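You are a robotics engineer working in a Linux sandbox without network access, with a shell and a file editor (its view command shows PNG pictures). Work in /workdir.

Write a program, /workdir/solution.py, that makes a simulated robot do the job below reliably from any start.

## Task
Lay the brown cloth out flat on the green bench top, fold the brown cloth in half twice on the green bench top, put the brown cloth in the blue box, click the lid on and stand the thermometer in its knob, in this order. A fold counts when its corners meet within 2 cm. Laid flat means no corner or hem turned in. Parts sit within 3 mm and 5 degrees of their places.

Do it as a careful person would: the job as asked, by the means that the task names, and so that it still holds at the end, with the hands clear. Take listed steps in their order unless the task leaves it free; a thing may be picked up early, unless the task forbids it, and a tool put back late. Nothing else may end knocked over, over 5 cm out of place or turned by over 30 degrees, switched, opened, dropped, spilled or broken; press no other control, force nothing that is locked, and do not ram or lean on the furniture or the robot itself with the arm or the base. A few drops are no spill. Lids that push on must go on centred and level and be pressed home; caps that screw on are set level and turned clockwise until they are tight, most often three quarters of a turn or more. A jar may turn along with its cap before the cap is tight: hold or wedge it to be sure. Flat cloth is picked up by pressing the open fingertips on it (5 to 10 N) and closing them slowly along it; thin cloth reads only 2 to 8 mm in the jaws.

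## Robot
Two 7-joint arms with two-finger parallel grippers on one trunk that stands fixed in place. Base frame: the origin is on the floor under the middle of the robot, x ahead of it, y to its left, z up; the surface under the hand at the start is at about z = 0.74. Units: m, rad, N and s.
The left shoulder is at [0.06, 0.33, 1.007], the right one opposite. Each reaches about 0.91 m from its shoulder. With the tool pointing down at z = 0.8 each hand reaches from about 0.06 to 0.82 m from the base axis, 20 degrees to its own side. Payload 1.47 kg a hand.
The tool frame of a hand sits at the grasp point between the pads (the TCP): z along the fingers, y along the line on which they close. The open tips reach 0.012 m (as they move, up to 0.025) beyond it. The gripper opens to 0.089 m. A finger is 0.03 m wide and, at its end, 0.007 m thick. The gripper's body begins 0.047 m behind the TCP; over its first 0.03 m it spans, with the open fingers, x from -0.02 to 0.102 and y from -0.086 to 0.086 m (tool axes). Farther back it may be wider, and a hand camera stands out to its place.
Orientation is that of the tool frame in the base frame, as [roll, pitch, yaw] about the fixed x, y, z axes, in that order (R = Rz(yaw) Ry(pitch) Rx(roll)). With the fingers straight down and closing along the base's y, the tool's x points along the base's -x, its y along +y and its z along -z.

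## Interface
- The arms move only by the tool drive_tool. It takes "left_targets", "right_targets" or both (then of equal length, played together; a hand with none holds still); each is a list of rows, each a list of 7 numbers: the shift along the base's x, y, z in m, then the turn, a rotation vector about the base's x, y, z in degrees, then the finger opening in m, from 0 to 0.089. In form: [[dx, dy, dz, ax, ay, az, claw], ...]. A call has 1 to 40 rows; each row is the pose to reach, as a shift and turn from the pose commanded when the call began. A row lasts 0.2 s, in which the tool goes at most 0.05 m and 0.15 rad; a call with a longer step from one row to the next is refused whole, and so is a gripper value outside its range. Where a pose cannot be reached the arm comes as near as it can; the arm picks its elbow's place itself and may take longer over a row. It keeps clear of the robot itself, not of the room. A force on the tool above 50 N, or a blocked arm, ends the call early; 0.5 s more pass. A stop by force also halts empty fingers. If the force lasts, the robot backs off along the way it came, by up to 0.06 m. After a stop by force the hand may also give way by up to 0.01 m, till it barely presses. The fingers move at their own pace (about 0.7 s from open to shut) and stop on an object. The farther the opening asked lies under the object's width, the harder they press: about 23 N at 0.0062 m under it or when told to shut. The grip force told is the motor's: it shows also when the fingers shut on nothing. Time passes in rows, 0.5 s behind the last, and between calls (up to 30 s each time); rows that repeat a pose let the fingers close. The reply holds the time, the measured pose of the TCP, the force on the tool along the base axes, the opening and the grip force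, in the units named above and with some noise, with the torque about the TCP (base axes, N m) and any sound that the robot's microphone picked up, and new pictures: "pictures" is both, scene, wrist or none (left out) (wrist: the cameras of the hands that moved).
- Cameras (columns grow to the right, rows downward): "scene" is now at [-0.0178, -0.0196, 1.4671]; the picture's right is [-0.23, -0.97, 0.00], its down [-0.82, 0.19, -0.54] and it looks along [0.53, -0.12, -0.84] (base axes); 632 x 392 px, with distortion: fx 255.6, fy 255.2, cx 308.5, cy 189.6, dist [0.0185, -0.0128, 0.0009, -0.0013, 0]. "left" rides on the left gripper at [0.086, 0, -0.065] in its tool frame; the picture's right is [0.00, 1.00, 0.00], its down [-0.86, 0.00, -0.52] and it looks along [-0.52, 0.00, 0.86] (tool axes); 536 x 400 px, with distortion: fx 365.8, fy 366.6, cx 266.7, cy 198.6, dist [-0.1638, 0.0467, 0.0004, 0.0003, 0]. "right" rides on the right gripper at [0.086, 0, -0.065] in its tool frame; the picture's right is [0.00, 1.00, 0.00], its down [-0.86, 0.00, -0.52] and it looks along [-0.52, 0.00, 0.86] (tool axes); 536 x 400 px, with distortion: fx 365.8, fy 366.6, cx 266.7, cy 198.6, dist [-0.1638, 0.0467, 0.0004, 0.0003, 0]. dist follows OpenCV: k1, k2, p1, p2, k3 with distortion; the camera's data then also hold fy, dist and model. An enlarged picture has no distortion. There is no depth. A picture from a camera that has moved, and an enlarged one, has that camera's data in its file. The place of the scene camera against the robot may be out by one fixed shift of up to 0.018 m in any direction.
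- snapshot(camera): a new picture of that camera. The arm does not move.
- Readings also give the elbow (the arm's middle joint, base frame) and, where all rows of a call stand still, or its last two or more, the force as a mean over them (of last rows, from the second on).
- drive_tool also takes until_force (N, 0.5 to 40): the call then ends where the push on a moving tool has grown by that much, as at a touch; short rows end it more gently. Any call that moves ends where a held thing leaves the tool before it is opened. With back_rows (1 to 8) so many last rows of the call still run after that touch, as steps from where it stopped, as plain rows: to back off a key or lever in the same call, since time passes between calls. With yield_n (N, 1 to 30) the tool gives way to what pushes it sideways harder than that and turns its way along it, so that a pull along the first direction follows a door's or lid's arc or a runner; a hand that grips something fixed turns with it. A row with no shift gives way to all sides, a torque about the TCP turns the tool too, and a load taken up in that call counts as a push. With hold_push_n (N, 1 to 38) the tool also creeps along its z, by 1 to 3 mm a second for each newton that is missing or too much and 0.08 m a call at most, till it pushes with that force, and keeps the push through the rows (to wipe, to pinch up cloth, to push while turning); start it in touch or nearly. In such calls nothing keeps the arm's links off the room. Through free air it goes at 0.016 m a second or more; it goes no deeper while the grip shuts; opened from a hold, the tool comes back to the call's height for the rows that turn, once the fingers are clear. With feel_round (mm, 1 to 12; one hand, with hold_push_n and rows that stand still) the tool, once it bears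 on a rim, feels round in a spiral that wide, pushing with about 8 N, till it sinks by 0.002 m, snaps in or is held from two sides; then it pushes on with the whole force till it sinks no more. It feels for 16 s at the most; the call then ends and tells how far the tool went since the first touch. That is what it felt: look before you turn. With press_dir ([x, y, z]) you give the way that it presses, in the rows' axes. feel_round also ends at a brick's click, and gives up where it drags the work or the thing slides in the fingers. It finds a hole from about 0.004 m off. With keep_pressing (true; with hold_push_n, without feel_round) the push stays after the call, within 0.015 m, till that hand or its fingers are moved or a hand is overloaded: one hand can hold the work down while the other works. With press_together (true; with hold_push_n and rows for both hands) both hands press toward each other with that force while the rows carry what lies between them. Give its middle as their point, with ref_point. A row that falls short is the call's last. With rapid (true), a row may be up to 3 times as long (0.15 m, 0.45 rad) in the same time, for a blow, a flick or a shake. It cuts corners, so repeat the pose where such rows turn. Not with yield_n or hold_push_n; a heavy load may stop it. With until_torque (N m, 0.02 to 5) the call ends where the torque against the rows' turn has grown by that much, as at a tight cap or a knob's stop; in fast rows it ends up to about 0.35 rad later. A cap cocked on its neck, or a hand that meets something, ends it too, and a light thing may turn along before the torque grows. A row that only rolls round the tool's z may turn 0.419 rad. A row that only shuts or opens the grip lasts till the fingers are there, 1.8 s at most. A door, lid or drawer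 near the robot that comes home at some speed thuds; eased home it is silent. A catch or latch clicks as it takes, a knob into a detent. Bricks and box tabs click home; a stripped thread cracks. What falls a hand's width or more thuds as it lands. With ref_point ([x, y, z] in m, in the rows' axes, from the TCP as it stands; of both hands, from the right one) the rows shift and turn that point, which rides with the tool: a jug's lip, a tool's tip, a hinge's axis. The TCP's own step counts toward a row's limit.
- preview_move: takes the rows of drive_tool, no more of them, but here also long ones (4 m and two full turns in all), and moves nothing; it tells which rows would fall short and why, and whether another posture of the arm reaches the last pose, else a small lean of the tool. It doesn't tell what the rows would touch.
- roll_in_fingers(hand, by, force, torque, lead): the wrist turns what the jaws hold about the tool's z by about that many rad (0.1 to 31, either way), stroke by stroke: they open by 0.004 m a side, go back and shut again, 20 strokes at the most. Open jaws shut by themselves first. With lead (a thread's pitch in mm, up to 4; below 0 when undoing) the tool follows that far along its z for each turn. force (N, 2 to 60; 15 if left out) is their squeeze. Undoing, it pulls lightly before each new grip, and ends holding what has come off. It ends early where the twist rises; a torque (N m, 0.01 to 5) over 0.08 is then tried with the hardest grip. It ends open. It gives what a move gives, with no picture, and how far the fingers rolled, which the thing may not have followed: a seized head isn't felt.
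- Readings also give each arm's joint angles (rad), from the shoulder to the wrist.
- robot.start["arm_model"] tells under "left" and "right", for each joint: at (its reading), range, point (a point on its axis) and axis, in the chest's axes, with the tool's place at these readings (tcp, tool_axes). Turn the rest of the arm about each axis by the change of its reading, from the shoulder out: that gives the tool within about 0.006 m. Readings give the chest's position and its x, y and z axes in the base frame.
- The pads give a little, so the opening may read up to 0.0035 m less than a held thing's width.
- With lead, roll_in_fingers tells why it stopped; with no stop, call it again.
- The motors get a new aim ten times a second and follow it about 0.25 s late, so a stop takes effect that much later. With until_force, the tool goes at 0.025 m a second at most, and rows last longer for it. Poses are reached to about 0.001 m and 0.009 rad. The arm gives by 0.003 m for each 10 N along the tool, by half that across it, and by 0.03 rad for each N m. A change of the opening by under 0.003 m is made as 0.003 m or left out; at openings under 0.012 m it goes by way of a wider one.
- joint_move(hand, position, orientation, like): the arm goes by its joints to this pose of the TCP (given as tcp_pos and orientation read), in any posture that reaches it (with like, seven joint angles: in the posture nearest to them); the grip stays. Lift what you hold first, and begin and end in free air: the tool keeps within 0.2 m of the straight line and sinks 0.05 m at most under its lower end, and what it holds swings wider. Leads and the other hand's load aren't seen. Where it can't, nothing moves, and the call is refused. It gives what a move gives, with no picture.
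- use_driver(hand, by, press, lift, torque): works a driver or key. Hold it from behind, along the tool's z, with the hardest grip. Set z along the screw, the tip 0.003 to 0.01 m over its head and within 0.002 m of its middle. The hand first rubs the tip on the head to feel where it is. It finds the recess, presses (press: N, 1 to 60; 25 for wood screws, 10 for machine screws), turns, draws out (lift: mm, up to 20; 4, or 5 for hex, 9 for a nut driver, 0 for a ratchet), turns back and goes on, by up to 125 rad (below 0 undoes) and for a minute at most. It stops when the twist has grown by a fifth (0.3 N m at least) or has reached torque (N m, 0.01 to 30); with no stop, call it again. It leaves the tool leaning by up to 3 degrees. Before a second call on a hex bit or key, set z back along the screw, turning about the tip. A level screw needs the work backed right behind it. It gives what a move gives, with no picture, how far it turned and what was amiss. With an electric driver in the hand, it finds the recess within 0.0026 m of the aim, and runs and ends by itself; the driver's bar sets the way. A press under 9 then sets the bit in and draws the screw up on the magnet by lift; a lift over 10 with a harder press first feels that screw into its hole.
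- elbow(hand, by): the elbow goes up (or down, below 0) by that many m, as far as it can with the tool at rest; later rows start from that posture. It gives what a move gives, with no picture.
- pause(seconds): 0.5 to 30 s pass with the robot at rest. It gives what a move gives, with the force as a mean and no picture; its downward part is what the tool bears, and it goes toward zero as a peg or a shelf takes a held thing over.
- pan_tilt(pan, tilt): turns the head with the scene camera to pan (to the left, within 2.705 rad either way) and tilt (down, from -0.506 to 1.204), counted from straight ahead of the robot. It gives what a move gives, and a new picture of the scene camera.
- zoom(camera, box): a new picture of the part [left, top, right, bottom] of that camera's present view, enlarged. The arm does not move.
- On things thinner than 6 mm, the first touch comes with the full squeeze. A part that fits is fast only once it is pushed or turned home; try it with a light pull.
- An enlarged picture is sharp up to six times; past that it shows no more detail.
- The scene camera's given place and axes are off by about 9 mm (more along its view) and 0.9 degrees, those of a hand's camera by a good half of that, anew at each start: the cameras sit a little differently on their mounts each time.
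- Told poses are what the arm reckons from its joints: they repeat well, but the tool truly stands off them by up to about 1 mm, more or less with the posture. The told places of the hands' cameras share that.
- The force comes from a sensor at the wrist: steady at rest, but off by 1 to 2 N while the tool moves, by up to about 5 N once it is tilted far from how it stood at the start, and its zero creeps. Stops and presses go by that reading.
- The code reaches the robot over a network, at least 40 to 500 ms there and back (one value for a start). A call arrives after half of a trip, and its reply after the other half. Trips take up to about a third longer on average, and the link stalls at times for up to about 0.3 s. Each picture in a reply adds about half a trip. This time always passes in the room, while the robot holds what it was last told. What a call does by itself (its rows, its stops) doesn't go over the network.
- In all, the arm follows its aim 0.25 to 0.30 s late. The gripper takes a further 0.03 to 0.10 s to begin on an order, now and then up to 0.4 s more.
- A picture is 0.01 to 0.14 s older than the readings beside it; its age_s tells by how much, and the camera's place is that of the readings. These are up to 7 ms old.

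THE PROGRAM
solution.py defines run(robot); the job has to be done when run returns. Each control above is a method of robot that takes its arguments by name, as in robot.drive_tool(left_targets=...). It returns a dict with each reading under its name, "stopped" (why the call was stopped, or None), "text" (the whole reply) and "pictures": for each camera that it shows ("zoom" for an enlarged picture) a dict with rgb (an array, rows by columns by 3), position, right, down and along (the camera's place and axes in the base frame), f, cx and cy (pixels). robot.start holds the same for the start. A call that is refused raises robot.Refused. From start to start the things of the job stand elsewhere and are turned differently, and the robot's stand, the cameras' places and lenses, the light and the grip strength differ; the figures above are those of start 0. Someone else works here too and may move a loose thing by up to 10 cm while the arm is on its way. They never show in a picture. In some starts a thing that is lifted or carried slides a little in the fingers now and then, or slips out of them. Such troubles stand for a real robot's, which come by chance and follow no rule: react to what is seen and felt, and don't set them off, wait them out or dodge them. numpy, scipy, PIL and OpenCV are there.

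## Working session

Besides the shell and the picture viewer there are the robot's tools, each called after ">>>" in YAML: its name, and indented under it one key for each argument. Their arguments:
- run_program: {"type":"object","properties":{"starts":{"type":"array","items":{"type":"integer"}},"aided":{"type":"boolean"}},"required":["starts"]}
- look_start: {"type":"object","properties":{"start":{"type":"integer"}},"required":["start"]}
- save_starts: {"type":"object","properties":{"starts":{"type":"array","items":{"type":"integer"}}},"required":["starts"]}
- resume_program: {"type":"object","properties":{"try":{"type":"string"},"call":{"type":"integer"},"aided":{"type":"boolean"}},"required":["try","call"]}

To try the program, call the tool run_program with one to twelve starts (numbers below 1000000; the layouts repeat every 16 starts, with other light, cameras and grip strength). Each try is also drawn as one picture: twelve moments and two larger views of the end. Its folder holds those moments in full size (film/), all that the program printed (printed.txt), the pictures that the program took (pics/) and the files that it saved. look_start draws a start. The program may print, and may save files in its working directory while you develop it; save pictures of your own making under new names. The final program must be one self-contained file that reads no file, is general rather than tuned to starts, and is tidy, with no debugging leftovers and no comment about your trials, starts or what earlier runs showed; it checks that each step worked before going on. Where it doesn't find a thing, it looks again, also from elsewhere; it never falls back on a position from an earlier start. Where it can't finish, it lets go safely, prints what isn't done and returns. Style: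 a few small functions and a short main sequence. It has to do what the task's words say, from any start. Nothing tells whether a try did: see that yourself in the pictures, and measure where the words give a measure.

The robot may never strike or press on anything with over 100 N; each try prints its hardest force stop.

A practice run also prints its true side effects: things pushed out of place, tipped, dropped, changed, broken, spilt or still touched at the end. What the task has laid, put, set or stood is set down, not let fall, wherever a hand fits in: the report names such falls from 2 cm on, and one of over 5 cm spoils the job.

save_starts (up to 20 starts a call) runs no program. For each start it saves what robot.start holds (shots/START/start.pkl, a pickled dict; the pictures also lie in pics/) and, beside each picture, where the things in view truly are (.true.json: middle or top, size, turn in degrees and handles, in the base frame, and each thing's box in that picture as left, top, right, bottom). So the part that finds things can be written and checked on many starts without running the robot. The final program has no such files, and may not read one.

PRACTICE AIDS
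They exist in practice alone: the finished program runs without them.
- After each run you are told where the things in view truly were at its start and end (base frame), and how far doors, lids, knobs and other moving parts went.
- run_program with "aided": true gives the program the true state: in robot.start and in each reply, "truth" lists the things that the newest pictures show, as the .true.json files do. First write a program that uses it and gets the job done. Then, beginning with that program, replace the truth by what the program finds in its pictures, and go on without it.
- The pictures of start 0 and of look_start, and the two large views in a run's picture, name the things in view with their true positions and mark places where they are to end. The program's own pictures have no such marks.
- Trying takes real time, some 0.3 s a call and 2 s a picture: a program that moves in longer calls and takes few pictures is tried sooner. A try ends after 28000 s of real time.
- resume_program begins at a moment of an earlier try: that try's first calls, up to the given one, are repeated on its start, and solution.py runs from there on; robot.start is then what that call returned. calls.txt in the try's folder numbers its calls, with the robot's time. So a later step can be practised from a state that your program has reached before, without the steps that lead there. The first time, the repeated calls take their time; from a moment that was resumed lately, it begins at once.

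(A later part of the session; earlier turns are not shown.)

```bash
cd /workdir && wc -l dev/*.py && cat mk.sh ex.sh && cat dev/core.py
```

```text
    12 dev/_e.py
   473 dev/cloth.py
   139 dev/cloth_old.py
   191 dev/core.py
    45 dev/dbg.py
    25 dev/e1.py
    12 dev/e10.py
     9 dev/e11.py
    23 dev/e12.py
    26 dev/e13.py
    36 dev/e14.py
     6 dev/e15.py
    30 dev/e2.py
    22 dev/e3.py
    33 dev/e4.py
    23 dev/e5.py
    27 dev/e6.py
    27 dev/e7.py
    20 dev/e8.py
    40 dev/e9.py
   142 dev/job.py
    33 dev/kin.py
    67 dev/lib0.py
   141 dev/lid.py
    11 dev/m1.py
    11 dev/m2.py
    12 dev/m3.py
    18 dev/off.py
   102 dev/outline.py
   142 dev/survey.py
    29 dev/t_cal.py
    30 dev/t_cal2.py
    13 dev/t_tips.py
   167 dev/thermo.py
   145 dev/vision.py
    17 dev/x1.py
  2299 total
#!/bin/bash
# mk.sh main [run-with-state]
cd /workdir; cat dev/core.py dev/dbg.py dev/vision.py dev/outline.py dev/survey.py dev/cloth.py dev/lid.py dev/thermo.py dev/job.py dev/$1.py > solution.py
if [ -n "$2" ]; then python3 - "$2" <<'P'
import sys
st=[l[6:].strip() for l in open(f'/workdir/runs/{sys.argv[1]}/log.txt') if l.startswith('STATE')][-1]
s=open('/workdir/solution.py').read().replace('__S__',st); open('/workdir/solution.py','w').write(s)
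P
fi
python3 -c "import solution"; date
#!/bin/bash
# ex.sh main staterun 'dict'
cd /workdir; sed "s/__P__/dict($3)/" dev/$1.py > dev/_e.py; ./mk.sh _e $2
import contextlib
import itertools
import re
import cv2
import numpy as np
from types import SimpleNamespace
from scipy.ndimage import gaussian_filter1d, maximum_filter1d
from scipy.optimize import least_squares
from scipy.spatial.transform import Rotation as Rot

BENCH = 0.74
SIDE = {"left": 1, "right": -1}          # the sign of y on each hand's own side
SHOULDER = {hand: np.array([0.06, 0.33 * sign]) for hand, sign in SIDE.items()}
OPEN = 0.089
UP = np.array([0, 0, 1.0])
HOME_JOINTS = [0.6, -0.75, -0.6, 2.15, -0.4, 1.6, -1.5]
DOWN = Rot.from_euler("xyz", [np.pi, 0, np.pi])


class Failed(Exception):
    """A step could not be done."""


def unit(v):
    return np.asarray(v, float) / np.linalg.norm(v)


def heading(v):
    return np.degrees(np.arctan2(v[1], v[0]))


def direction(angle):
    return np.array([np.cos(np.radians(angle)), np.sin(np.radians(angle))])


def across(v):
    return np.array([-v[1], v[0]])


def wrapped(angle, period=360):
    return (angle + period / 2) % period - period / 2


def at(xy, z):
    return np.array([xy[0], xy[1], z], float)


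# ------------------------------------------------------------------ motion

class Pose:
    """A hand's place, yaw (0: camera toward the robot), lean of the fingers (degrees along x, y) and opening."""

    def __init__(self, pos, yaw, lean=(0, 0), grip=OPEN):
        self.pos, self.yaw, self.lean, self.grip = np.array(pos, float), yaw, np.array(lean, float), grip

    def but(self, **changes):
        return Pose(**{**vars(self), **changes})

    def moved(self, shift, **changes):
        return self.but(pos=self.pos + shift, **changes)

    def toward(self, other, part):
        return Pose(**{k: v + part * (vars(other)[k] - v) for k, v in vars(self).items()})

    @property
    def rot(self):
        swing = Rot.from_rotvec([self.lean[1], -self.lean[0], 0], degrees=True)
        return swing * Rot.from_euler("z", self.yaw, degrees=True) * DOWN

    def point(self, local):
        """Where a point given in the tool's axes is."""
        return self.pos + self.rot.apply(local)

    def placing(self, local, goal):
        """This pose shifted so that a point given in the tool's axes is at the goal."""
        return self.moved(goal - self.point(local))


def leaning(point, yaw, lean, grip, depth):
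    """The pose with this point so far beyond the TCP, the fingers leaning by so much toward the camera's side."""
    return Pose(point, yaw, lean * direction(yaw + 180), grip).placing([0, 0, depth], point)


def wrist_yaw(hand, yaw):
    """The same yaw, within the range through which this wrist turns freely."""
    middle = 150 * SIDE[hand]
    return wrapped(yaw - middle) + middle


def pose_of(hand, pos, rot, grip=OPEN):
    z = rot.apply([0, 0, 1])
    lean = z[:2] / max(np.linalg.norm(z[:2]), 1e-9) * np.degrees(np.arctan2(np.linalg.norm(z[:2]), -z[2]))
    twist = Pose(pos, 0, lean).rot.inv() * rot
    return Pose(pos, wrist_yaw(hand, -np.degrees(twist.as_rotvec()[2])), lean, grip)


class Rig:
    """Moves the hands through absolute poses, takes pictures and keeps the newest readings."""

    def __init__(self, robot):
        self.robot, self.last, self.sounds = robot, robot.start, []
        self.grip = {hand: OPEN for hand in SIDE}
        self.mounts = {camera: np.zeros(6) for camera in ("left", "right", "scene")}

    def call(self, name, **args):
        self.last = {**self.last, **getattr(self.robot, name)(**args)}
        self.sounds += [line for line in self.last["text"].splitlines() if line.startswith("heard")]
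        dbg_call(self, name, args)  #DBG
        return self.last

    def pose(self, hand):
        rot = Rot.from_euler("xyz", self.last[hand + "_orientation"])
        return pose_of(hand, self.last[hand + "_tcp_pos"], rot, self.grip[hand])

    def force(self, hand):
        return np.array(self.last[hand + "_contact_force"], float)

    def width(self, hand):
        return self.last[hand + "_grip_width"]

    def steps(self, paths, step, turn):
        """Cuts equally long lists of poses, one for each hand, into short steps; the present poses come first."""
        paths = {h: [self.pose(h)] + (p if isinstance(p, list) else [p]) for h, p in paths.items()}
        steps = [{h: p[0] for h, p in paths.items()}]
        for k in range(1, len(next(iter(paths.values())))):
            legs = {h: (p[k - 1], p[k]) for h, p in paths.items()}
            count = int(max(1 + max(np.linalg.norm(b.pos - a.pos) / step,
                                    np.radians(abs(b.yaw - a.yaw) + np.linalg.norm(b.lean - a.lean)) / turn)
                            for a, b in legs.values()))
            steps += [{h: a.toward(b, (i + 1) / count) for h, (a, b) in legs.items()} for i in range(count)]
        return steps

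    def targets(self, steps):
        return {h + "_targets": [self.row(origin, s[h]) for s in steps[1:]] for h, origin in steps[0].items()}

    def move(self, paths, step=0.04, turn=0.14, rest=0, **options):
        """Moves the hands through their poses; gives the reason if it is stopped."""
        steps = self.steps(paths, step, turn)
        steps += steps[-1:] * rest
        for first in range(0, len(steps) - 1, 40):
            part = steps[first:first + 41]
            self.grip.update({h: p.grip for h, p in part[-1].items()})
            if self.call("drive_tool", **self.targets(part), **options)["stopped"]:
                break
        return self.last["stopped"]

    def reaches(self, paths):
        """Whether the arms could follow these paths."""
        text = self.robot.preview_move(**self.targets(self.steps(paths, 0.15, 0.8)))["text"]
        dbg("   PREVIEW", text[:300].replace("\n", " "))  #DBG
        return all(float(short) < 0.004 for short in re.findall(r"short by ([\d.]+) m", text))

    @staticmethod
    def row(origin, pose):
        turn = (pose.rot * origin.rot.inv()).as_rotvec(degrees=True)
        return [float(v) for v in (*(pose.pos - origin.pos), *turn, np.clip(pose.grip, 0, OPEN))]

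    def home(self, hand):
        return Pose([0.35, 0.44 * SIDE[hand], 1.1], 90 * SIDE[hand])

    def reset_posture(self, hand):
        goal = self.home(hand)
        self.call("joint_move", hand=hand, position=goal.pos.tolist(),
                  orientation=goal.rot.as_euler("xyz").tolist(), like=HOME_JOINTS)

    def look(self, camera):
        return View(self.call("snapshot", camera=camera)["pictures"][camera], camera, self.mounts[camera])

    def zoom(self, view, points):
        """An enlarged picture of the part of a present view that shows these points."""
        pixels, size = view.pixels(points), view.rgb.shape[1::-1]
        low, high = np.clip(pixels.min(0), 0, np.subtract(size, 40)), np.clip(pixels.max(0), 40, size)
        picture = self.call("zoom", camera=view.camera, box=[int(v) for v in (*low, *high)])["pictures"]["zoom"]
        return View(picture, view.camera, self.mounts[view.camera])

    def go(self, paths, **options):
        """A move that has to arrive."""
        if self.move(paths, **options):
            raise Failed("a move was cut short: " + self.last["stopped"])
        for hand, path in paths.items():
            if np.linalg.norm(self.pose(hand).pos - (path[-1] if isinstance(path, list) else path).pos) > 0.018:
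                raise Failed("the %s hand fell short of its aim" % hand)

    def park(self, *hands):
        """Raises the hands and takes them out of the scene camera's view, in their home posture."""
        now = {h: self.pose(h) for h in hands or SIDE}
        self.move({h: [p.but(pos=at(p.pos, max(p.pos[2], 0.93))), self.home(h)] for h, p in now.items()}, step=0.048)
        for hand in now:
            if np.abs(np.subtract(self.last[hand + "_joint angles"], HOME_JOINTS)).max() > 0.6:
                self.reset_posture(hand)
```

```bash
cd /workdir && cat dev/cloth.py
```

```text
# ------------------------------------------------------------------ handling the cloth

CLOTH = 0.32
TIP = 0.025            # how far nearly shut fingertips reach beyond the TCP
HEAP = 0.55 * CLOTH ** 2    # under this area the cloth is a heap


def see_cloth(rig, world):
    """The cloth's shape in an enlarged scene picture."""
    scene = rig.look("scene")
    found = blobs(scene.mask("brown") & grown(scene.region([at(p, BENCH) for p in world.bench]), 8), 100)
    if not found:
        raise Failed("the cloth is not in view")
    points = scene.on_plane(found[0], BENCH)
    view = rig.zoom(scene, [at(p, BENCH) for d in range(0, 360, 90) for p in points + 0.025 * direction(d)])
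    cloth = shape_of(view, cloth_outline(view))
    dbg_cloth(); dbg_save("cloth", (view, cloth.line, TRUTH.get("brown cloth")))  #DBG
    dbg("   SEEN sides", cloth.sides, "blunt %.4f dent %.4f bulge %.4f area %.3f" % (cloth.blunt, cloth.dent, cloth.bulge, cloth.area / CLOTH ** 2))  #DBG
    return cloth


def footprint(pose):
    """The hand and its camera, seen from above, as points round their outline."""
    half = 0.048 + pose.grip / 2
    shape = [(-0.04, -0.03), (-0.02, -half), (0.02, -half), (0.112, -0.025), (0.112, 0.025), (0.02, half),
             (-0.02, half), (-0.04, 0.03)]
    return pose.rot.apply([(x, y, -0.07) for x, y in shape])[:, :2] + pose.pos[:2]


def nip(point, closing, jaw=0.036, turn=0.0, slide=(0, 0), again=(0, 0), plies=2):
    """A pinch: where, along which line and how wide; how the hand is to turn later, slides as it shuts and shifts
    for another try; and how many plies it has to catch."""
    return SimpleNamespace(point=point, closing=closing, jaw=jaw, turn=turn, slide=np.array(slide, float),
                           again=np.array(again, float), plies=plies, aside=np.zeros(2), pose=None)


def waiting(pose, lean):
    """The pose in which a hand that has pinched leans out of the other one's way."""
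    return pose.but(lean=lean, grip=0.0).placing([0, 0, TIP], pose.point([0, 0, TIP]) + 0.025 * UP) if lean.any() else pose


def aim(world, nips):
    """Gives each pinch its pose, turned off its line no more than clearance needs; returns a cost."""
    box = solid("box", world.box)
    options = []
    for hand, n in nips.items():
        options.append([])
        for off, flip in itertools.product((0, 15, -15, 30, -30, 45, -45, 90), (90, -90)):
            pose = Pose(at(n.point, BENCH + TIP), wrist_yaw(hand, heading(n.closing) + flip + off), grip=n.jaw)
            twist = max(abs(yaw - 150 * SIDE[hand]) for yaw in (pose.yaw, pose.yaw + n.turn))
            cost = abs(off) / 45 + abs(pose.yaw + n.turn - 90 * SIDE[hand]) / 400 + max(0, twist - 160) / 5
            room = min(gap(footprint(p), box) for p in (pose, waiting(pose, n.aside)))
            options[-1].append((cost + 200 * max(0, 0.012 - room), pose, footprint(waiting(pose, n.aside))))

    def total(choice):
        near = gap(choice[0][2], choice[1][2]) if len(choice) > 1 else 1
        return sum(c[0] for c in choice) + 200 * max(0, 0.012 - near)

    best = min(itertools.product(*options), key=total)
    for n, (_, pose, _) in zip(nips.values(), best):
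        n.pose = pose
    return total(best)


def press(rig, strokes, force):
    """Keeps the fingertips pressed down while each hand goes through its (x shift, y shift, opening) rows."""
    rig.call("drive_tool", hold_push_n=force, press_dir=[0, 0, -1],
             pictures="wrist" if P.get("pics") else "none",  #DBG
             **{h + "_targets": [[float(x), float(y), 0, 0, 0, 0, float(g)] for x, y, g in rows]
                for h, rows in strokes.items()})
    rig.grip.update({h: rows[-1][2] for h, rows in strokes.items()})


def holds(rig, hand, plies=1):
    return rig.width(hand) > 0.00082 * plies


def above(hand, pose):
    """The pose from which the hand comes down to this one."""
    pos = at(pose.pos, 0.92)
    return pose.but(pos=pos, lean=max(pose.lean, reach_lean(hand, pos), key=np.linalg.norm))


def hover(rig, nips, cloth=None):
    """Brings the hands over their pinches; makes sure that the cloth, if given, still lies as it was seen."""
    rig.go({h: [above(h, n.pose), n.pose.moved([0, 0, 0.04])] for h, n in nips.items()})
    if cloth:
        scene = rig.look("scene")
        known = grown(scene.region([at(p, BENCH) for p in cloth.line]), 3)
        near = scene.region(slab(np.r_[cloth.line.mean(0), 0], CLOTH + 0.15, BENCH))
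        stray = grown(scene.mask("brown") & near & ~known, -1).sum()
        dbg("   stray", stray); dbg_cloth("hover")  #DBG
        if stray > 40:
            raise Failed("the cloth has been moved")


def pinch(rig, nips, tries=3):
    """Presses the open fingertips on the cloth, closes them along it and lifts; tries again where too little stays."""
    grips = {h: (n.pose, n.slide) for h, n in nips.items()}
    for force in (8, 10, 10)[:tries]:
        rig.go({h: [pose.moved(dz * UP) for dz in (0.025, 0.005)] for h, (pose, _) in grips.items()}, step=0.012)
        press(rig, {h: [(0, 0, pose.grip)] * 7 for h, (pose, _) in grips.items()}, force)
        count = 12 if any(slide.any() for _, slide in grips.values()) else 7
        press(rig, {h: [(*(k * slide), (1 - k) * pose.grip) for k in np.r_[1:count + 1, count] / count]
                    for h, (pose, slide) in grips.items()}, force)
        rig.move({h: rig.pose(h).moved(0.02 * UP) for h in grips}, step=0.012, rest=1,
                 pictures="wrist" if P.get("pics") else "none",  #DBG
                 )
        grips = {h: (pose.moved(at(slide + nips[h].again, 0), grip=pose.grip + 0.006), np.zeros(2))
                 for h, (pose, slide) in grips.items() if not holds(rig, h, nips[h].plies)}
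        if not grips:
            return
    raise Failed("the fingers do not catch the cloth")


class Hang:
    """The cloth hanging from the hands that have pinched it; it is moved by the middle between their fingertips."""

    def __init__(self, rig, nips, turn=0.0, apart=0.0):
        self.rig, self.nips, self.turn = rig, nips, turn
        self.yaws = {h: rig.pose(h).yaw for h in nips}
        self.middle = np.mean(self.tips(), axis=0)
        self.sides = {h: heading(tip - self.middle) for h, tip in zip(nips, self.tips())}
        self.half = max(np.linalg.norm(self.tips()[0] - self.middle) - 0.002, apart)

    def tips(self):
        return [self.rig.pose(h).point([0, 0, TIP])[:2] for h in self.nips]

    def poses(self, xy, z, part=1.0, trail=(0, 0), slack=0.0):
        """The hands' poses with this part of the turn made, the fingers leaning by at least `trail`."""
        poses = {}
        for hand, n in self.nips.items():
            tip = at(xy + (self.half - slack) * direction(self.sides[hand] + part * self.turn), z)
            lean = reach_lean(hand, tip + [0, 0, TIP])
            if np.any(trail):
                lean = lean + trail * max(0, 1 - lean @ trail / (trail @ trail))
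            poses[hand] = Pose(tip, self.yaws[hand] + part * n.turn, lean, 0.0).placing([0, 0, TIP], tip)
        return poses

    def through(self, *steps, **options):
        """Moves through these steps, and makes sure that every hand still holds the cloth."""
        poses = [self.poses(*step) for step in steps]
        self.rig.go({h: [p[h] for p in poses] for h in self.nips}, **options,
                    pictures="both" if P.get("pics") else "none",  #DBG
                    )
        if not all(holds(self.rig, h) for h in self.nips):
            raise Failed("the cloth has slipped out of the fingers")

    def lift(self, goal, z):
        """Lifts straight up at first, then goes on toward the goal while it turns; far out the hands leave slack."""
        low, slack = min(z - 0.04, BENCH + 0.14), np.clip(self.half - 0.1, 0, 0.012) * (z > BENCH + 0.25)
        self.through(*[(self.middle + k * (goal - self.middle), low + min(1, 1.5 * k) * (z - low), k, (0, 0), k * slack)
                       for k in (0, 0.25, 0.5, 0.75, 1)], step=0.025, rest=2)

    def tauten(self, xy, z, widest):
        """Draws the hands apart till the cloth between them is taut."""
        self.half = max(widest, self.half + 0.006)
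        self.rig.move(self.poses(xy, z), step=0.005, until_force=2.5)
        self.half = np.linalg.norm(np.subtract(*self.tips())) / 2 - 0.002
        dbg("half", self.half)  #DBG

    def lay(self, start, end, length, lean=0, height=0.007):
        """Sweeps the lower edge onto the bench at `start`, so that it trails, and lays the rest down toward `end`."""
        way, drag = unit(end - start), np.linalg.norm(end - start) - length
        sweep = min(0.035, drag / 2)
        self.through((start + way * 0.005, BENCH + length + 0.003), (start + way * 2.4 * sweep, BENCH + length - sweep),
                     (end - way * 0.035, BENCH + height + 0.015, 1, -lean * way), (end, BENCH + height, 1, -lean * way), step=0.02)


def hang_and_lay(rig, nips, turn, end, way, length, drag, widest, **ending):
    """Lifts the pinched cloth till it hangs, turns it, and lays it along `way` with the held edge ending at `end`."""
    hang, top = Hang(rig, nips, turn, 0.09 * (widest > 0)), BENCH + length + 0.035
    while drag > 0.03 and any(stretch_of(h, p.pos) > 0.755 for h, p in hang.poses(end - way * (length + drag), top).items()):
        drag -= 0.01
    start = end - way * (length + drag)
    hang.lift(start, top)
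    hang.tauten(start, top, widest)
    if P.get("hang"): rig.zoom(rig.look("scene"), [at(start + [dx, dy], z) for dx in (-0.05, 0.05) for dy in (-0.2, 0.2) for z in (BENCH, top + 0.03)]); dbg_cloth()  #DBG
    hang.lay(start, end, length, **ending)


def smooth_out(rig, nips):
    """Undoes the pinches, drawing the cloth outward; only on a free corner do the fingers press, lest they crease it."""
    down = {h: rig.pose(h).but(pos=at(rig.pose(h).pos, BENCH + TIP + (0 if n.free and not holds(rig, h, 4) else 0.012)))
            for h, n in nips.items()}
    outward = {h: -Rot.from_euler("z", n.turn, degrees=True).apply(at(n.inward * (n.jaw / 2 + 0.002), 0)) for h, n in nips.items()}
    rig.go({h: [down[h]] + [down[h].moved(k * outward[h], grip=min(1, 0.2 + k) * n.jaw) for k in np.arange(1, 7) / 6]
            for h, n in nips.items()}, step=0.006, rest=1)
    dbg("   smooth", [rig.force(h)[2] for h in nips])  #DBG
    rig.go({h: rig.pose(h).moved(0.06 * UP) for h in nips}, step=0.02)


def slip_off(rig, shifts):
    """Opens the fingers a little and draws them off the standing crease, so that it falls their way."""
    poses = {h: rig.pose(h).but(grip=0.018) for h in shifts}
    rig.go(poses, rest=2,
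           pictures="wrist" if P.get("pics") else "none",  #DBG
           )
    rig.go({h: [p.moved(at(shifts[h], 0.004)), p.moved(at(shifts[h], 0.06))] for h, p in poses.items()}, step=0.012)


# ------------------------------------------------------------------ spreading and folding

def corner_nip(tip, hem, slide):
    """A pinch on the diagonal of a free corner."""
    inward = unit(tip.ahead + tip.behind)
    n = nip(tip.pos + P["diag"] * inward, across(inward), P["jaw"], slide=slide * P["jaw"] / 2 * inward, again=0.004 * inward)
    n.hem, n.inward, n.free = hem, inward, True
    return n


def hem_nip(edge, hem, inward, slide):
    """A pinch just inside a hem, closing along it."""
    n = nip(edge + 0.014 * inward, hem, 0.04, slide=slide * 0.012 * hem, again=0.012 * inward)
    n.hem, n.inward, n.free = hem, hem, False
    return n


def heap_ends(cloth):
    """Pairs of pinches at tips of a heap, each with how unlike the two ends of one hem they look."""
    line, hull = cloth.line, cv2.convexHull(np.float32(cloth.line))

    def end(tip, sense):
        if tip.doubt < 1 and abs(tip.ahead @ tip.behind) < 0.45:
            return corner_nip(tip, tip.ahead if sense > 0 else tip.behind, False)
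        before, edge, after = (line[(tip.index + sense * k) % len(line)] for k in (10, 20, 30))
        return hem_nip(edge, unit(after - before), sense * across(unit(after - before)), False)

    for a, b in itertools.permutations(cloth.tips, 2):
        between = np.arange(a.index, a.index + (b.index - a.index) % len(line)) % len(line)
        notch = max(cv2.pointPolygonTest(hull, (float(x), float(y)), True) for x, y in line[between])
        if len(between) * SPACING < 0.45:
            yield (min(a.doubt, 1.8) + min(b.doubt, 1.8) + 8 * abs(len(between) * SPACING - 0.29) + 60 * notch
                   + 6 * cloth.rough[between].mean(), end(a, 1), end(b, -1))


def square_ends(cloth):
    """Pairs of pinches on each side of a spread cloth, with a cost: a sound hem opposite a tucked one costs least."""
    square, runs = square_round(cloth), np.arange(0, FULL, 0.005)

    def nearest(corner, hem):
        distances = np.linalg.norm((corner + runs[:, None] * hem)[:, None] - cloth.line, axis=2)
        return distances.min(1), distances.argmin(1)

    def end(corner, hem, inward):
        for tip in cloth.tips:
            if np.linalg.norm(tip.pos - corner) < 0.016 and tip.doubt < 1.5 and unit(tip.ahead + tip.behind) @ unit(hem + inward) > 0.95:
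                return tip.doubt / 2, corner_nip(tip, hem, True)
        depth, index = nearest(corner, hem)
        costs = {k: 0.5 + 8 * runs[k] + 80 * depth[k - 7:k + 5].max() + 2 * cloth.rough[index[k - 6:k + 6]].mean() for k in range(7, 28)}
        k = min(costs, key=costs.get)
        return costs[k], hem_nip(cloth.line[index[k]], hem, inward, True)

    hems = [unit(square[k - 3] - square[k]) for k in range(4)]
    lacks = [min(nearest(corner, hem)[0].mean(), 0.03) for corner, hem in zip(square, hems)]
    for k, hem in enumerate(hems):
        (first, a), (second, b) = end(square[k], hem, across(hem)), end(square[k - 3], -hem, across(hem))
        yield first + second + 80 * (lacks[k] - lacks[k - 2]), a, b


def hem_plans(world, cloth):
    """Ways to take the cloth by both ends of one hem, as (cost, pinches, turn, way), the likeliest first."""
    pairs = [(cost + 4, a, b) for cost, a, b in heap_ends(cloth)] + (list(square_ends(cloth)) if cloth.area > HEAP else [])
    plans = []
    for cost, *ends in pairs:
        cost += sum(world.shun for n in ends for p in world.let_go if np.linalg.norm(n.point - p) < 0.05)
        span = ends[0].point - ends[1].point
        if np.linalg.norm(span) < 0.09:
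            continue
        for hands, way in ((("left", "right"), -1), (("right", "left"), 1)):
            nips = {h: SimpleNamespace(**vars(n)) for h, n in zip(hands, ends)}
            turn = wrapped(90 - heading(nips["left"].point - nips["right"].point))
            for h, n in nips.items():
                n.turn = turn + wrapped(-90 * SIDE[h] - heading(n.hem) - turn)
            if np.linalg.norm(span) < 0.175:
                nips["left"].aside = 25 * unit(nips["right"].point - nips["left"].point)
            reach = max(stretch_of(h, n.point) for h, n in nips.items())
            if abs(turn) < 115 and reach < 0.715:
                plans.append((cost + reach + abs(turn) / 300, nips, turn, np.array([way, 0.0])))
    plans = [(cost + aim(world, nips), nips, *rest) for cost, nips, *rest in sorted(plans, key=lambda p: p[0])[:6]]
    return sorted(plans, key=lambda p: p[0])


def trail_out(rig, world, hand):
    """Lets the cloth hang from this hand alone and draws it down across the work place."""
    other = "left" if hand == "right" else "right"
    rig.move({other: rig.pose(other).but(grip=0.03)}, rest=2)
    rig.park(other)
    hang, half = Hang(rig, {hand: nip(None, None)}), np.array([0.15, 0.15 * SIDE[hand]])
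    hang.through((hang.middle, max(rig.pose(hand).pos[2], BENCH + 0.2)), (world.middle + 0.5 * half, BENCH + 0.44),
                 (world.middle + 1.1 * half, BENCH + 0.41), (world.middle - half, BENCH + 0.015), step=0.03)
    slip_off(rig, {hand: -0.1 * half})


def fetch(rig, world, cloth):
    """Takes a cloth that offers no hem by one of its tips, by feel, and lays it out at the work place."""
    options = []
    for tip, hand in itertools.product(cloth.tips, SIDE):
        inward = unit(tip.ahead + tip.behind)
        nips = {hand: nip(tip.pos + 0.03 * inward, across(inward), 0.04, again=0.012 * inward)}
        options.append((aim(world, nips) + tip.doubt + 20 * max(0, stretch_of(hand, tip.pos) - 0.68), hand, nips[hand]))
    _, hand, n = min(options, key=lambda option: option[0])
    pose = n.pose.but(lean=reach_lean(hand, n.pose.pos)).placing([0, 0, TIP], at(n.point, BENCH))
    rig.go({hand: [above(hand, pose), pose.moved(0.11 * UP)]})
    rig.move({hand: pose}, step=0.01, until_force=4)
    n.pose = rig.pose(hand)
    pinch(rig, {hand: n})
    trail_out(rig, world, hand)


def turns(nips):
    """The groups in which the hands pinch: together, or one after the other where they are close."""
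    return [{hand: nips[hand]} for hand in SIDE] if nips["left"].aside.any() else [nips]


def can_pinch(rig, nips):
    paths = {hand: [rig.pose(hand)] for hand in nips}
    for group, (hand, n) in itertools.product(turns(nips), nips.items()):
        paths[hand] += [above(hand, n.pose), waiting(n.pose, n.aside)] if hand in group else paths[hand][-1:] * 2
    return rig.reaches({hand: path[1:] for hand, path in paths.items()})


def spread_once(rig, world, cloth):
    """Hangs the cloth from a hem and lays it out."""
    plans = hem_plans(world, cloth)
    dbg("plans", [(round(c, 2), n["left"].point, n["right"].point, int(t), w[0]) for c, n, t, w in plans[:3]])  #DBG
    for _, nips, turn, way in plans:
        if can_pinch(rig, nips):
            break
    else:
        return fetch(rig, world, cloth)
    dbg("   TAKE", {h: (n.point, n.jaw, int(n.turn)) for h, n in nips.items()}, way)  #DBG
    for group in turns(nips):
        hover(rig, group, cloth)
        pinch(rig, group)
        cloth = None
        if len(group) == 1 and "left" in group:
            rig.go({"left": waiting(rig.pose("left").moved(-0.015 * UP), nips["left"].aside)})
    widest = 0.125 if all(n.free for n in nips.values()) else 0.14
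    hang_and_lay(rig, nips, turn, world.middle + way * 0.125, way, 0.28, P["drag"], widest, height=0.012)
    smooth_out(rig, nips)


def room_for(world, cloth, way):
    """How far the cloth can go this way and stay on the bench, clear of the other things and within reach."""
    others = [(solid("box", world.box), 0.025), (solid("stand", world.stand), 0.008), (solid("lid", world.lid), 0.005),
              (rings(at(world.thermometer, 0), [(0, 0.03)]), 0.02)]

    def margins(shift):
        line, corners = cloth.line + shift, cloth.corners + shift
        return np.array([gap(line, other) - least for other, least in others]
                        + [inset(world, line).min() - 0.005, line[:, 0].min() - 0.25]
                        + [0.745 - min(stretch_of(hand, corner) for hand in SIDE) for corner in corners])

    least = np.minimum(margins(0), 0) - 0.002
    return next((run for run in np.arange(0, 0.16, 0.005) if (margins((run + 0.005) * way) < least).any()), 0.16)


def drag_shift(world, cloth):
    """The shift that leaves most of what is missing from the square trailing behind; None if there is none."""
    square = square_round(cloth)
    rim = np.linspace(square, np.roll(square, -1, 0), 30, axis=1)
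    lacks = np.array([[max(-inside(cloth, point) - 0.003, 0) for point in side] for side in rim])
    inward = np.array([across(unit(side[-1] - side[0])) for side in rim])
    options = []
    for way in direction(heading(inward[0]) + np.arange(0, 360, 45)).T:
        run = min(room_for(world, cloth, way), 0.05 + 3 * lacks[inward @ way > 0.5].max())
        undone = np.clip(run * (inward @ way)[:, None] / 2, -lacks, lacks)
        options.append(((undone * lacks).sum() * (run > 0.035), run * way))
    gain, shift = max(options, key=lambda option: option[0])
    dbg("   drag gain %.5f" % gain, shift, lacks.max(1))  #DBG
    return shift if gain > 5e-5 else None


def drag_out(rig, world, cloth):
    """Presses on the cloth's leading edge and slides it along the bench, so that what is tucked under rolls out."""
    shift = drag_shift(world, cloth)
    point = max((cloth.middle + run * unit(shift) for run in np.arange(0, 0.25, 0.003)),
                key=lambda p: (inside(cloth, p) > 0.018) * (p - cloth.middle) @ shift)
    hand = min(SIDE, key=lambda h: stretch_of(h, point + shift))
    nips = {hand: nip(point + shift, across(shift), 0.012)}
    aim(world, nips)
    lean = max((reach_lean(hand, at(p, BENCH)) for p in (point, point + shift)), key=np.linalg.norm)
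    nips[hand].pose = nips[hand].pose.but(lean=lean).placing([0, 0, TIP], at(point, BENCH + np.linalg.norm(lean) / 4000))
    hover(rig, nips, cloth)
    rig.go({hand: nips[hand].pose.moved(0.005 * UP)}, step=0.012)
    press(rig, {hand: [(*(k * shift), 0.012) for k in np.r_[[0] * 5, np.linspace(0, 1, 16), 1]]}, 5)


def brush_corners(rig, world, cloth):
    """At each blunt corner one finger holds the cloth down while the other, a little raised, strokes the tip outward."""
    for corner, blunt in zip(cloth.corners, cloth.blunts):
        if blunt > 0.0065:
            inward, stroke = unit(cloth.middle - corner), 2 * blunt + 0.03
            hand = min(SIDE, key=lambda h: stretch_of(h, corner))
            nips = {hand: nip(corner + (stroke - 0.008) * inward, inward, stroke)}
            aim(world, nips)
            pose = nips[hand].pose = nips[hand].pose.but(lean=-P["brush"] * inward, grip=0.012)
            hover(rig, nips)
            rig.go({hand: pose.moved(0.005 * UP)}, step=0.012)
            press(rig, {hand: [(*(-inward * (jaw - 0.012) / 2), jaw) for jaw in [0.012] * 6 + [*np.linspace(0.012, stroke, 14)]]}, 5)
            rig.park(hand)


def side_middles(cloth, toward):
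    """The middles of the cloth's side that faces this way, and of the opposite one."""
    middles = (cloth.corners + np.roll(cloth.corners, -1, 0)) / 2
    first = np.argmax((middles - cloth.middle) @ toward / np.linalg.norm(middles - cloth.middle, axis=1))
    return middles[first], middles[first - 2]


def first_fold(rig, world, cloth):
    """Lifts the cloth by its middle line, so that the halves hang together, and lays them down."""
    left, right = side_middles(cloth, [0, 1])
    bar, way = unit(left - right), direction(120)
    turn = wrapped(30 - heading(bar))
    nips = {hand: nip(end - 0.016 * SIDE[hand] * bar - P["off"] * across(bar), across(bar), 0.036, turn)
            for hand, end in zip(SIDE, (left, right))}
    aim(world, nips)
    hover(rig, nips, cloth)
    pinch(rig, nips)
    hang_and_lay(rig, nips, turn, world.middle + way * 0.055, way, 0.14, 0.05, 0.0, lean=25)
    slip_off(rig, {h: 0.035 * way for h in SIDE})


def second_fold(rig, world, cloth):
    """The same across the first fold; one corner of the right fingertips takes the lower layer where it shows."""
    crease, hems = side_middles(cloth, direction(120))
    bar, way = unit(crease - hems), np.array([-1.0, 0])
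    turn = wrapped(90 - heading(bar))
    crease, hems = crease - P["off2"] * across(bar), hems - P["off2"] * across(bar)
    nips = {"left": nip(crease - 0.013 * bar, across(bar), 0.04, turn),
            "right": nip(hems, across(bar), P["jaw2"], turn, again=-0.003 * bar, plies=4)}
    nips["left"].pose = Pose([0, 0, 0], wrist_yaw("left", heading(bar) + 180), -P["tiltl"] * bar, P["jawl"]).placing(
        [0.015, 0, TIP], at(crease - P["insetl"] * bar, BENCH))
    nips["right"].pose = Pose([0, 0, 0], wrist_yaw("right", heading(bar)), P["tilt"] * bar, P["jaw2"]).placing(
        [0.015, 0, TIP], at(hems + P["inset"] * bar, BENCH))
    hover(rig, nips, cloth)
    if P.get("pics"): rig.look("right")  #DBG
    pinch(rig, nips)
    hang_and_lay(rig, nips, turn, world.middle + way * 0.05, way, 0.14, 0.05, 0.0, lean=25)
    slip_off(rig, {h: 0.035 * way for h in SIDE})


def box_cloth(rig, world, cloth):
    """Takes the folded cloth by its second crease and draws it over the rim into the box.

    One finger holds the layers down while the other pushes the crease toward it, so that all of them arch up."""
    locate(rig, world, "box")
    crease, hems = side_middles(cloth, [-1, 0])
    inward, way, half = unit(hems - crease), direction(wrapped(world.box[2], 90) - 90), 0.08
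    if P["apex"]:
        crease = max(cloth.corners, key=lambda corner: corner @ [-1, 1])
        inward, way, half = unit(cloth.middle - crease), direction(wrapped(world.box[2], 90) - 135), 0.113
    bite, jaw = P["bite4"], P["bite4"] + 0.012
    nips = {"right": nip(crease + (bite - jaw / 2) * inward, inward, jaw, wrapped(heading(-way) - heading(inward)),
                         slide=jaw / 2 * inward, plies=3)}
    aim(world, nips)
    n = nips["right"]
    n.pose = n.pose.but(lean=P["lean4"] * inward).placing([0, 0, TIP], at(n.point, BENCH + 0.0025))
    hover(rig, nips, cloth)
    pinch(rig, nips, tries=1)
    hang, middle, length = Hang(rig, nips), world.box[:2], 2 * half - bite
    end = (middle + (half + 0.014 - bite) * way, BENCH + BOX_FILL + 0.012)
    if P["apex"] == 2:
        hang.lift(middle - 0.22 * way, BENCH + BOX_RIM + length + 0.015)
        hang.through((middle - 0.09 * way, BENCH + BOX_RIM + length + 0.015), (middle - 0.09 * way, BENCH + BOX_FILL + length + 0.005),
                     (middle - 0.04 * way, BENCH + BOX_FILL + length - 0.02), (end[0] - 0.025 * way, end[1] + 0.03), end, step=0.02)
    else:
        hang.lift(middle - (0.12 + half) * way, BENCH + length + 0.06)
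        hang.through((middle - 0.06 * way, BENCH + length * 0.8 + 0.055), (middle + 0.02 * way, BENCH + 0.03 + half), end, step=0.02)
    slip_off(rig, {"right": 0.012 * way})
```

```bash
cd /workdir && cat dev/job.py dev/m1.py dev/m3.py dev/dbg.py
```

```text
# ------------------------------------------------------------------ the job

def work_place(world):
    """The middle of a square for the spread cloth, beside the box and clear of the stand."""
    middle = np.array([max(0.35, world.bench[:, 0].min() + 0.035), world.box[1] + 0.2]) + CLOTH / 2
    for _ in range(5):
        middle[0] += 0.01 * (gap(slab(np.r_[middle, 0], CLOTH, 0), solid("stand", world.stand)) < 0.035)
    return middle


def free_place(world, start, outline, obstacles):
    """The place nearest to the start at which outline(place) is on the bench, clear of (obstacle, distance) pairs."""
    def cost(place):
        crowded = sum(max(0, distance - gap(outline(place), obstacle)) for obstacle, distance in obstacles)
        return 50 * crowded + np.linalg.norm(place[:2] - start[:2]) + abs(place[2] - start[2]) / 1000

    places = [start + [dx, dy, turn] for dx in np.arange(-0.12, 0.2, 0.02) for dy in np.arange(0, 0.4, 0.02)
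              for turn in {0, -wrapped(start[2], 90)}]
    return min((p for p in places if inset(world, outline(p)).min() > 0.005 and 0.24 < stretch_of("left", p) < 0.7), key=cost)


def make_room(rig, world):
    """Moves the thermometer and the lid aside where they are in the cloth's way."""
    world.middle = work_place(world)
    locate(rig, world, "lid")
    stand, thermometer = small_things(rig, world)
    swept = slab(np.r_[world.middle, 0], (CLOTH + 0.24, CLOTH + 0.06), 0)
    if gap(thermometer, swept) < 0:
        hand, seen = find_thermometer(rig, world, "left")
        place = free_place(world, np.r_[seen.middle[:2], 0], lambda p: rings(at(p, 0), [(0, 0.05)]),
                           [(swept, 0.04), (stand, 0.015), (solid("lid", world.lid), 0.015)])
        move_thermometer(rig, world, hand, seen, place, upright=False)
        stand, thermometer = small_things(rig, world)
        if gap(thermometer, swept) < 0:
            raise Failed("the thermometer is still in the way")
    needed = slab(np.r_[world.middle + [0.02, 0], 0], CLOTH + 0.12, 0)
    if gap(solid("lid", world.lid), needed) < 0:
        place = free_place(world, world.lid, lambda p: solid("lid", p), [(needed, 0.015), (stand, 0.025), (thermometer, 0.025)])
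        dbg("lid to", place)  #DBG
        shift_lid(rig, world, place)
        if gap(solid("lid", world.lid), needed) < -0.03:
            raise Failed("the lid is still in the way")


FOLDING = [first_fold, second_fold, box_cloth]


def folds_shown(cloth, slack=0.0):
    """How many neat folds the outline shows: 0 for the flat cloth, -1 for none of these."""
    short, long = sorted((cloth.sides[::2], cloth.sides[1::2]), key=sum)
    if abs(cloth.sides - FULL).max() < 0.012 + slack:
        return 0 if max(cloth.blunt, cloth.dent, cloth.bulge / 2) < 0.008 + slack else -1
    if abs(short - 0.159).max() < 0.014 + slack and max(cloth.dent, cloth.bulge) < 0.015 + slack:
        if abs(long - FULL).max() < 0.017 + slack:
            return 1
        if long.max() < 0.178 + slack:
            return 2
    return -1


def in_box(rig, world):
    """Whether the cloth shows inside the box and nowhere else."""
    scene = rig.look("scene")
    view = rig.zoom(scene, solid("box", world.box, 0.06))
    dbg_cloth(); dbg_save("boxed", (view, world.box, TRUTH.get("brown cloth")))  #DBG
    brown, mouth = grown(view.mask("brown"), -2), view.region(slab(world.box, 0.222, BENCH + BOX_RIM))
    return brown[mouth].mean() > 0.15 and (brown & ~mouth & bench_mask(view, world)).sum() < 50


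def next_move(world, cloth, last, gained, slack):
    """The move that follows the last one, now that the cloth lies like this."""
    shown = folds_shown(cloth, slack + 0.007 * (last is brush_corners))
    if shown >= 0 and (shown == 0 or last in FOLDING[shown - 1:shown + 1]):
        return FOLDING[shown]
    if last is brush_corners:
        return spread_once
    if cloth.area > 0.7 * CLOTH ** 2 and (gained or last is not drag_out) and drag_shift(world, cloth) is not None:
        return drag_out
    if abs(cloth.sides - FULL).max() < 0.014 and 0.0065 < cloth.blunt < 0.026 and cloth.dent < 0.8 * cloth.blunt + 0.002:
        return brush_corners
    return spread_once


def pack_cloth(rig, world, move=None):
    """Spreads the cloth, folds it twice and lays it in the box; spreads it anew where a fold doesn't come out neat."""
    area, hangs, world.let_go = 0, 0, []
    for _ in range(P["rounds"]):
        cloth = see_cloth(rig, world)
        gained, area = cloth.area > area + 0.001, cloth.area
        move = next_move(world, cloth, move, gained, 0.001 * np.clip(hangs - 4, 0, 6))
        world.shun, hangs = 0.1 if gained else 1.0, hangs + (move is spread_once)
        dbg("STAGE", FOLDING.index(move) if move in FOLDING else -1 - (move is brush_corners) - 2 * (move is drag_out), "real %d" % (_time.time() - _T0)); dbg_state(rig, world)  #DBG
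        P["pics"] = P["film"] and move in FOLDING  #DBG
        try:
            move(rig, world, cloth)
        except Failed as trouble:
            dbg("FAILED", trouble)  #DBG
            put_cloth_down(rig, world, move is spread_once and cloth.area < HEAP)
        if move is spread_once:
            world.let_go = [rig.pose(hand).pos[:2] for hand in SIDE]
        rig.park()
        if move is box_cloth and in_box(rig, world):
            return
    raise Failed("the cloth does not come out neat")


def put_cloth_down(rig, world, heap):
    """After a mishap, a heap or a lifted cloth that one hand still holds is drawn out; else it is only let go."""
    for hand in SIDE:
        if rig.grip[hand] == 0 and holds(rig, hand) and (heap or rig.pose(hand).pos[2] > BENCH + 0.1):
            with contextlib.suppress(Failed):
                return trail_out(rig, world, hand)
    let_go(rig)


def let_go(rig):
    """Lowers what the hands still hold till it rests, and opens the fingers."""
    shut = [hand for hand in SIDE if rig.grip[hand] == 0]
    lowered = {hand: rig.pose(hand).but(pos=at(rig.pose(hand).pos, BENCH + TIP)) for hand in shut if holds(rig, hand)}
    if lowered:
        rig.move(lowered, step=0.01, until_force=3)
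    if shut:
        rig.move({hand: rig.pose(hand).but(grip=rig.width(hand) + 0.025) for hand in shut}, rest=2)


def persist(rig, world, step, tries):
    """Does a step, starting it over where it fails; tells whether it got done."""
    for _ in range(tries):
        try:
            step(rig, world)
            rig.park()
            dbg("DONE", step.__name__, "real %d" % (_time.time() - _T0)); dbg_state(rig, world)  #DBG
            return True
        except (Failed, rig.robot.Refused) as trouble:
            print("Trouble:", trouble)
            dbg("FAILED", trouble)  #DBG
            let_go(rig)
            rig.park()
    return False


P=dict(tilt=12,inset=0.001,bite4=0.042,off=0.003,off2=0.003,jaw2=0.04,pics=False,film=True,drag=0.11,rounds=12,diag=0.037,jaw=0.036,brush=3,lean4=3)
def run(robot):
    rig, world = Rig(robot), SimpleNamespace()
    dbg_truth(robot.start)
    steps = [(survey, 3, "finding the things"), (make_room, 4, "making room"), (pack_cloth, 1, "folding and packing the cloth"),
             (close_box, 4, "clicking the lid on"), (stand_in_knob, 4, "standing the thermometer in the knob")]
    for k, (step, tries, _) in enumerate(steps):
        if not persist(rig, world, step, tries):
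            print("Not done:", "; ".join(name for *_, name in steps[k:]))
            return
    print("Done.")
P=dict(tilt=12,inset=0.001,bite4=0.042,off=0.003,off2=0.003,jaw2=0.04,pics=False,film=True,drag=0.11,rounds=11,diag=0.037,jaw=0.036,brush=3,lean4=3,tiltl=12,insetl=0.003,jawl=0.04,apex=1)
VARIANTS=__P__
def run(robot):
    import os
    rig, world = Rig(robot), SimpleNamespace()
    dbg_truth(robot.start)
    k=int(np.asarray(robot.start['pictures']['scene']['rgb']).sum())
    m=re.search(r'start(\d+)',os.getcwd())
    if m: k=int(m.group(1))
    for group in VARIANTS['v']: P.update(group[k%len(group)]); dbg('VARIANT',group[k%len(group)],os.getcwd(),k)
    for step,tries in [(survey, 3), (make_room, 4), (pack_cloth, 1)]:
        if not persist(rig, world, step, tries): return

# ---- debug
import time as _time, pickle as _pickle
_T0=_time.time(); TRUTH={}; _N=[0]
np.set_printoptions(precision=4,suppress=True,linewidth=200)
def dbg(*a):
    with open('log.txt','a') as f: print(*a,file=f)
def dbg_truth(r):
    for t in r.get('truth',[]) or []:
        if 'centre' in t or t['name'] not in TRUTH: TRUTH[t['name']]=t
def dbg_call(s,name,args):
    r=s.last; dbg_truth(r)
    import sys
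    f=sys._getframe(2); names=[]
    while f and len(names)<3 and f.f_code.co_name!='run':
        if f.f_code.co_name not in('move','call'): names.append(f.f_code.co_name)
        f=f.f_back
    o=f"[{s.robot._n}] {'<'.join(names)} {name if name!='drive_tool' else ''} t={r['time_s']:.1f}"
    for h in('left','right'):
        if h+'_targets' in args or args.get('hand')==h:
            p=s.pose(h)
            o+=f" | {h[0]} {r[h+'_tcp_pos']} y{p.yaw:.0f} l{np.round(p.lean).astype(int).tolist()} F{r[h+'_contact_force']} w{r[h+'_grip_width']}"+(f" q{np.round(r[h+'_joint angles'],1).tolist()}" if 'park' in names or 'reach' in (r['stopped'] or '') else '')
    extra=[l.replace("the force on the tool changed by as much as was asked; the commanded pose now lies on the row's line, as far along as the tool got","FORCE").replace("out of reach, approached as far as the arm can","SHORT").replace("; it has an f, cx and cy of its own","")[:260] for l in r['text'].split('\n') if not l.startswith(('left_','right_','time_s','chest','head pan','left joints','right joints'))]
    dbg(o,*extra)
def dbg_save(name,obj):
    _N[0]+=1
    obj=[dict(rgb=o.rgb,told=o.told,lens=o.lens,dist=o.dist,pos=o.pos,axes=o.axes,camera=o.camera) if type(o).__name__=='View' else o for o in obj]
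    with open(f'{_N[0]:03d}_{name}.pkl','wb') as f: _pickle.dump(obj,f)
def dbg_cloth(tag=''):
    c=TRUTH.get('brown cloth')
    if c:
        k=np.array(c['own_corners']); d=[int(1000*np.linalg.norm(k[i]-k[j])) for i,j in ((0,1),(1,2),(2,3),(3,0),(0,2),(1,3))]
        dbg('   TRUE cloth',tag,c['own_corners'] if not tag else '',c['lies_open'],c['top_z'],'d',d)

def dbg_state(rig,world):
    dbg('STATE',repr({'world':{k:np.asarray(v).tolist() for k,v in vars(world).items()},'mounts':{k:v.tolist() for k,v in rig.mounts.items()}}))
def dbg_resume(robot,S):
    rig=Rig(robot); dbg_truth(robot.start); rig.mounts={k:np.array(v) for k,v in S['mounts'].items()}
    for h in SIDE:
        rig.grip[h]=0.0 if robot.start[h+'_gripper_force']>5 else min(OPEN,robot.start[h+'_grip_width'])
    return rig,SimpleNamespace(**{k:np.array(v) for k,v in S['world'].items()})

def dbg_true(name):
    t=TRUTH.get({'box':'blue box','lid':'white lid','stand':'thermometer stand'}.get(name,name))
    return (t.get('centre'),t.get('yaw'),t.get('tilt')) if t else ''
```

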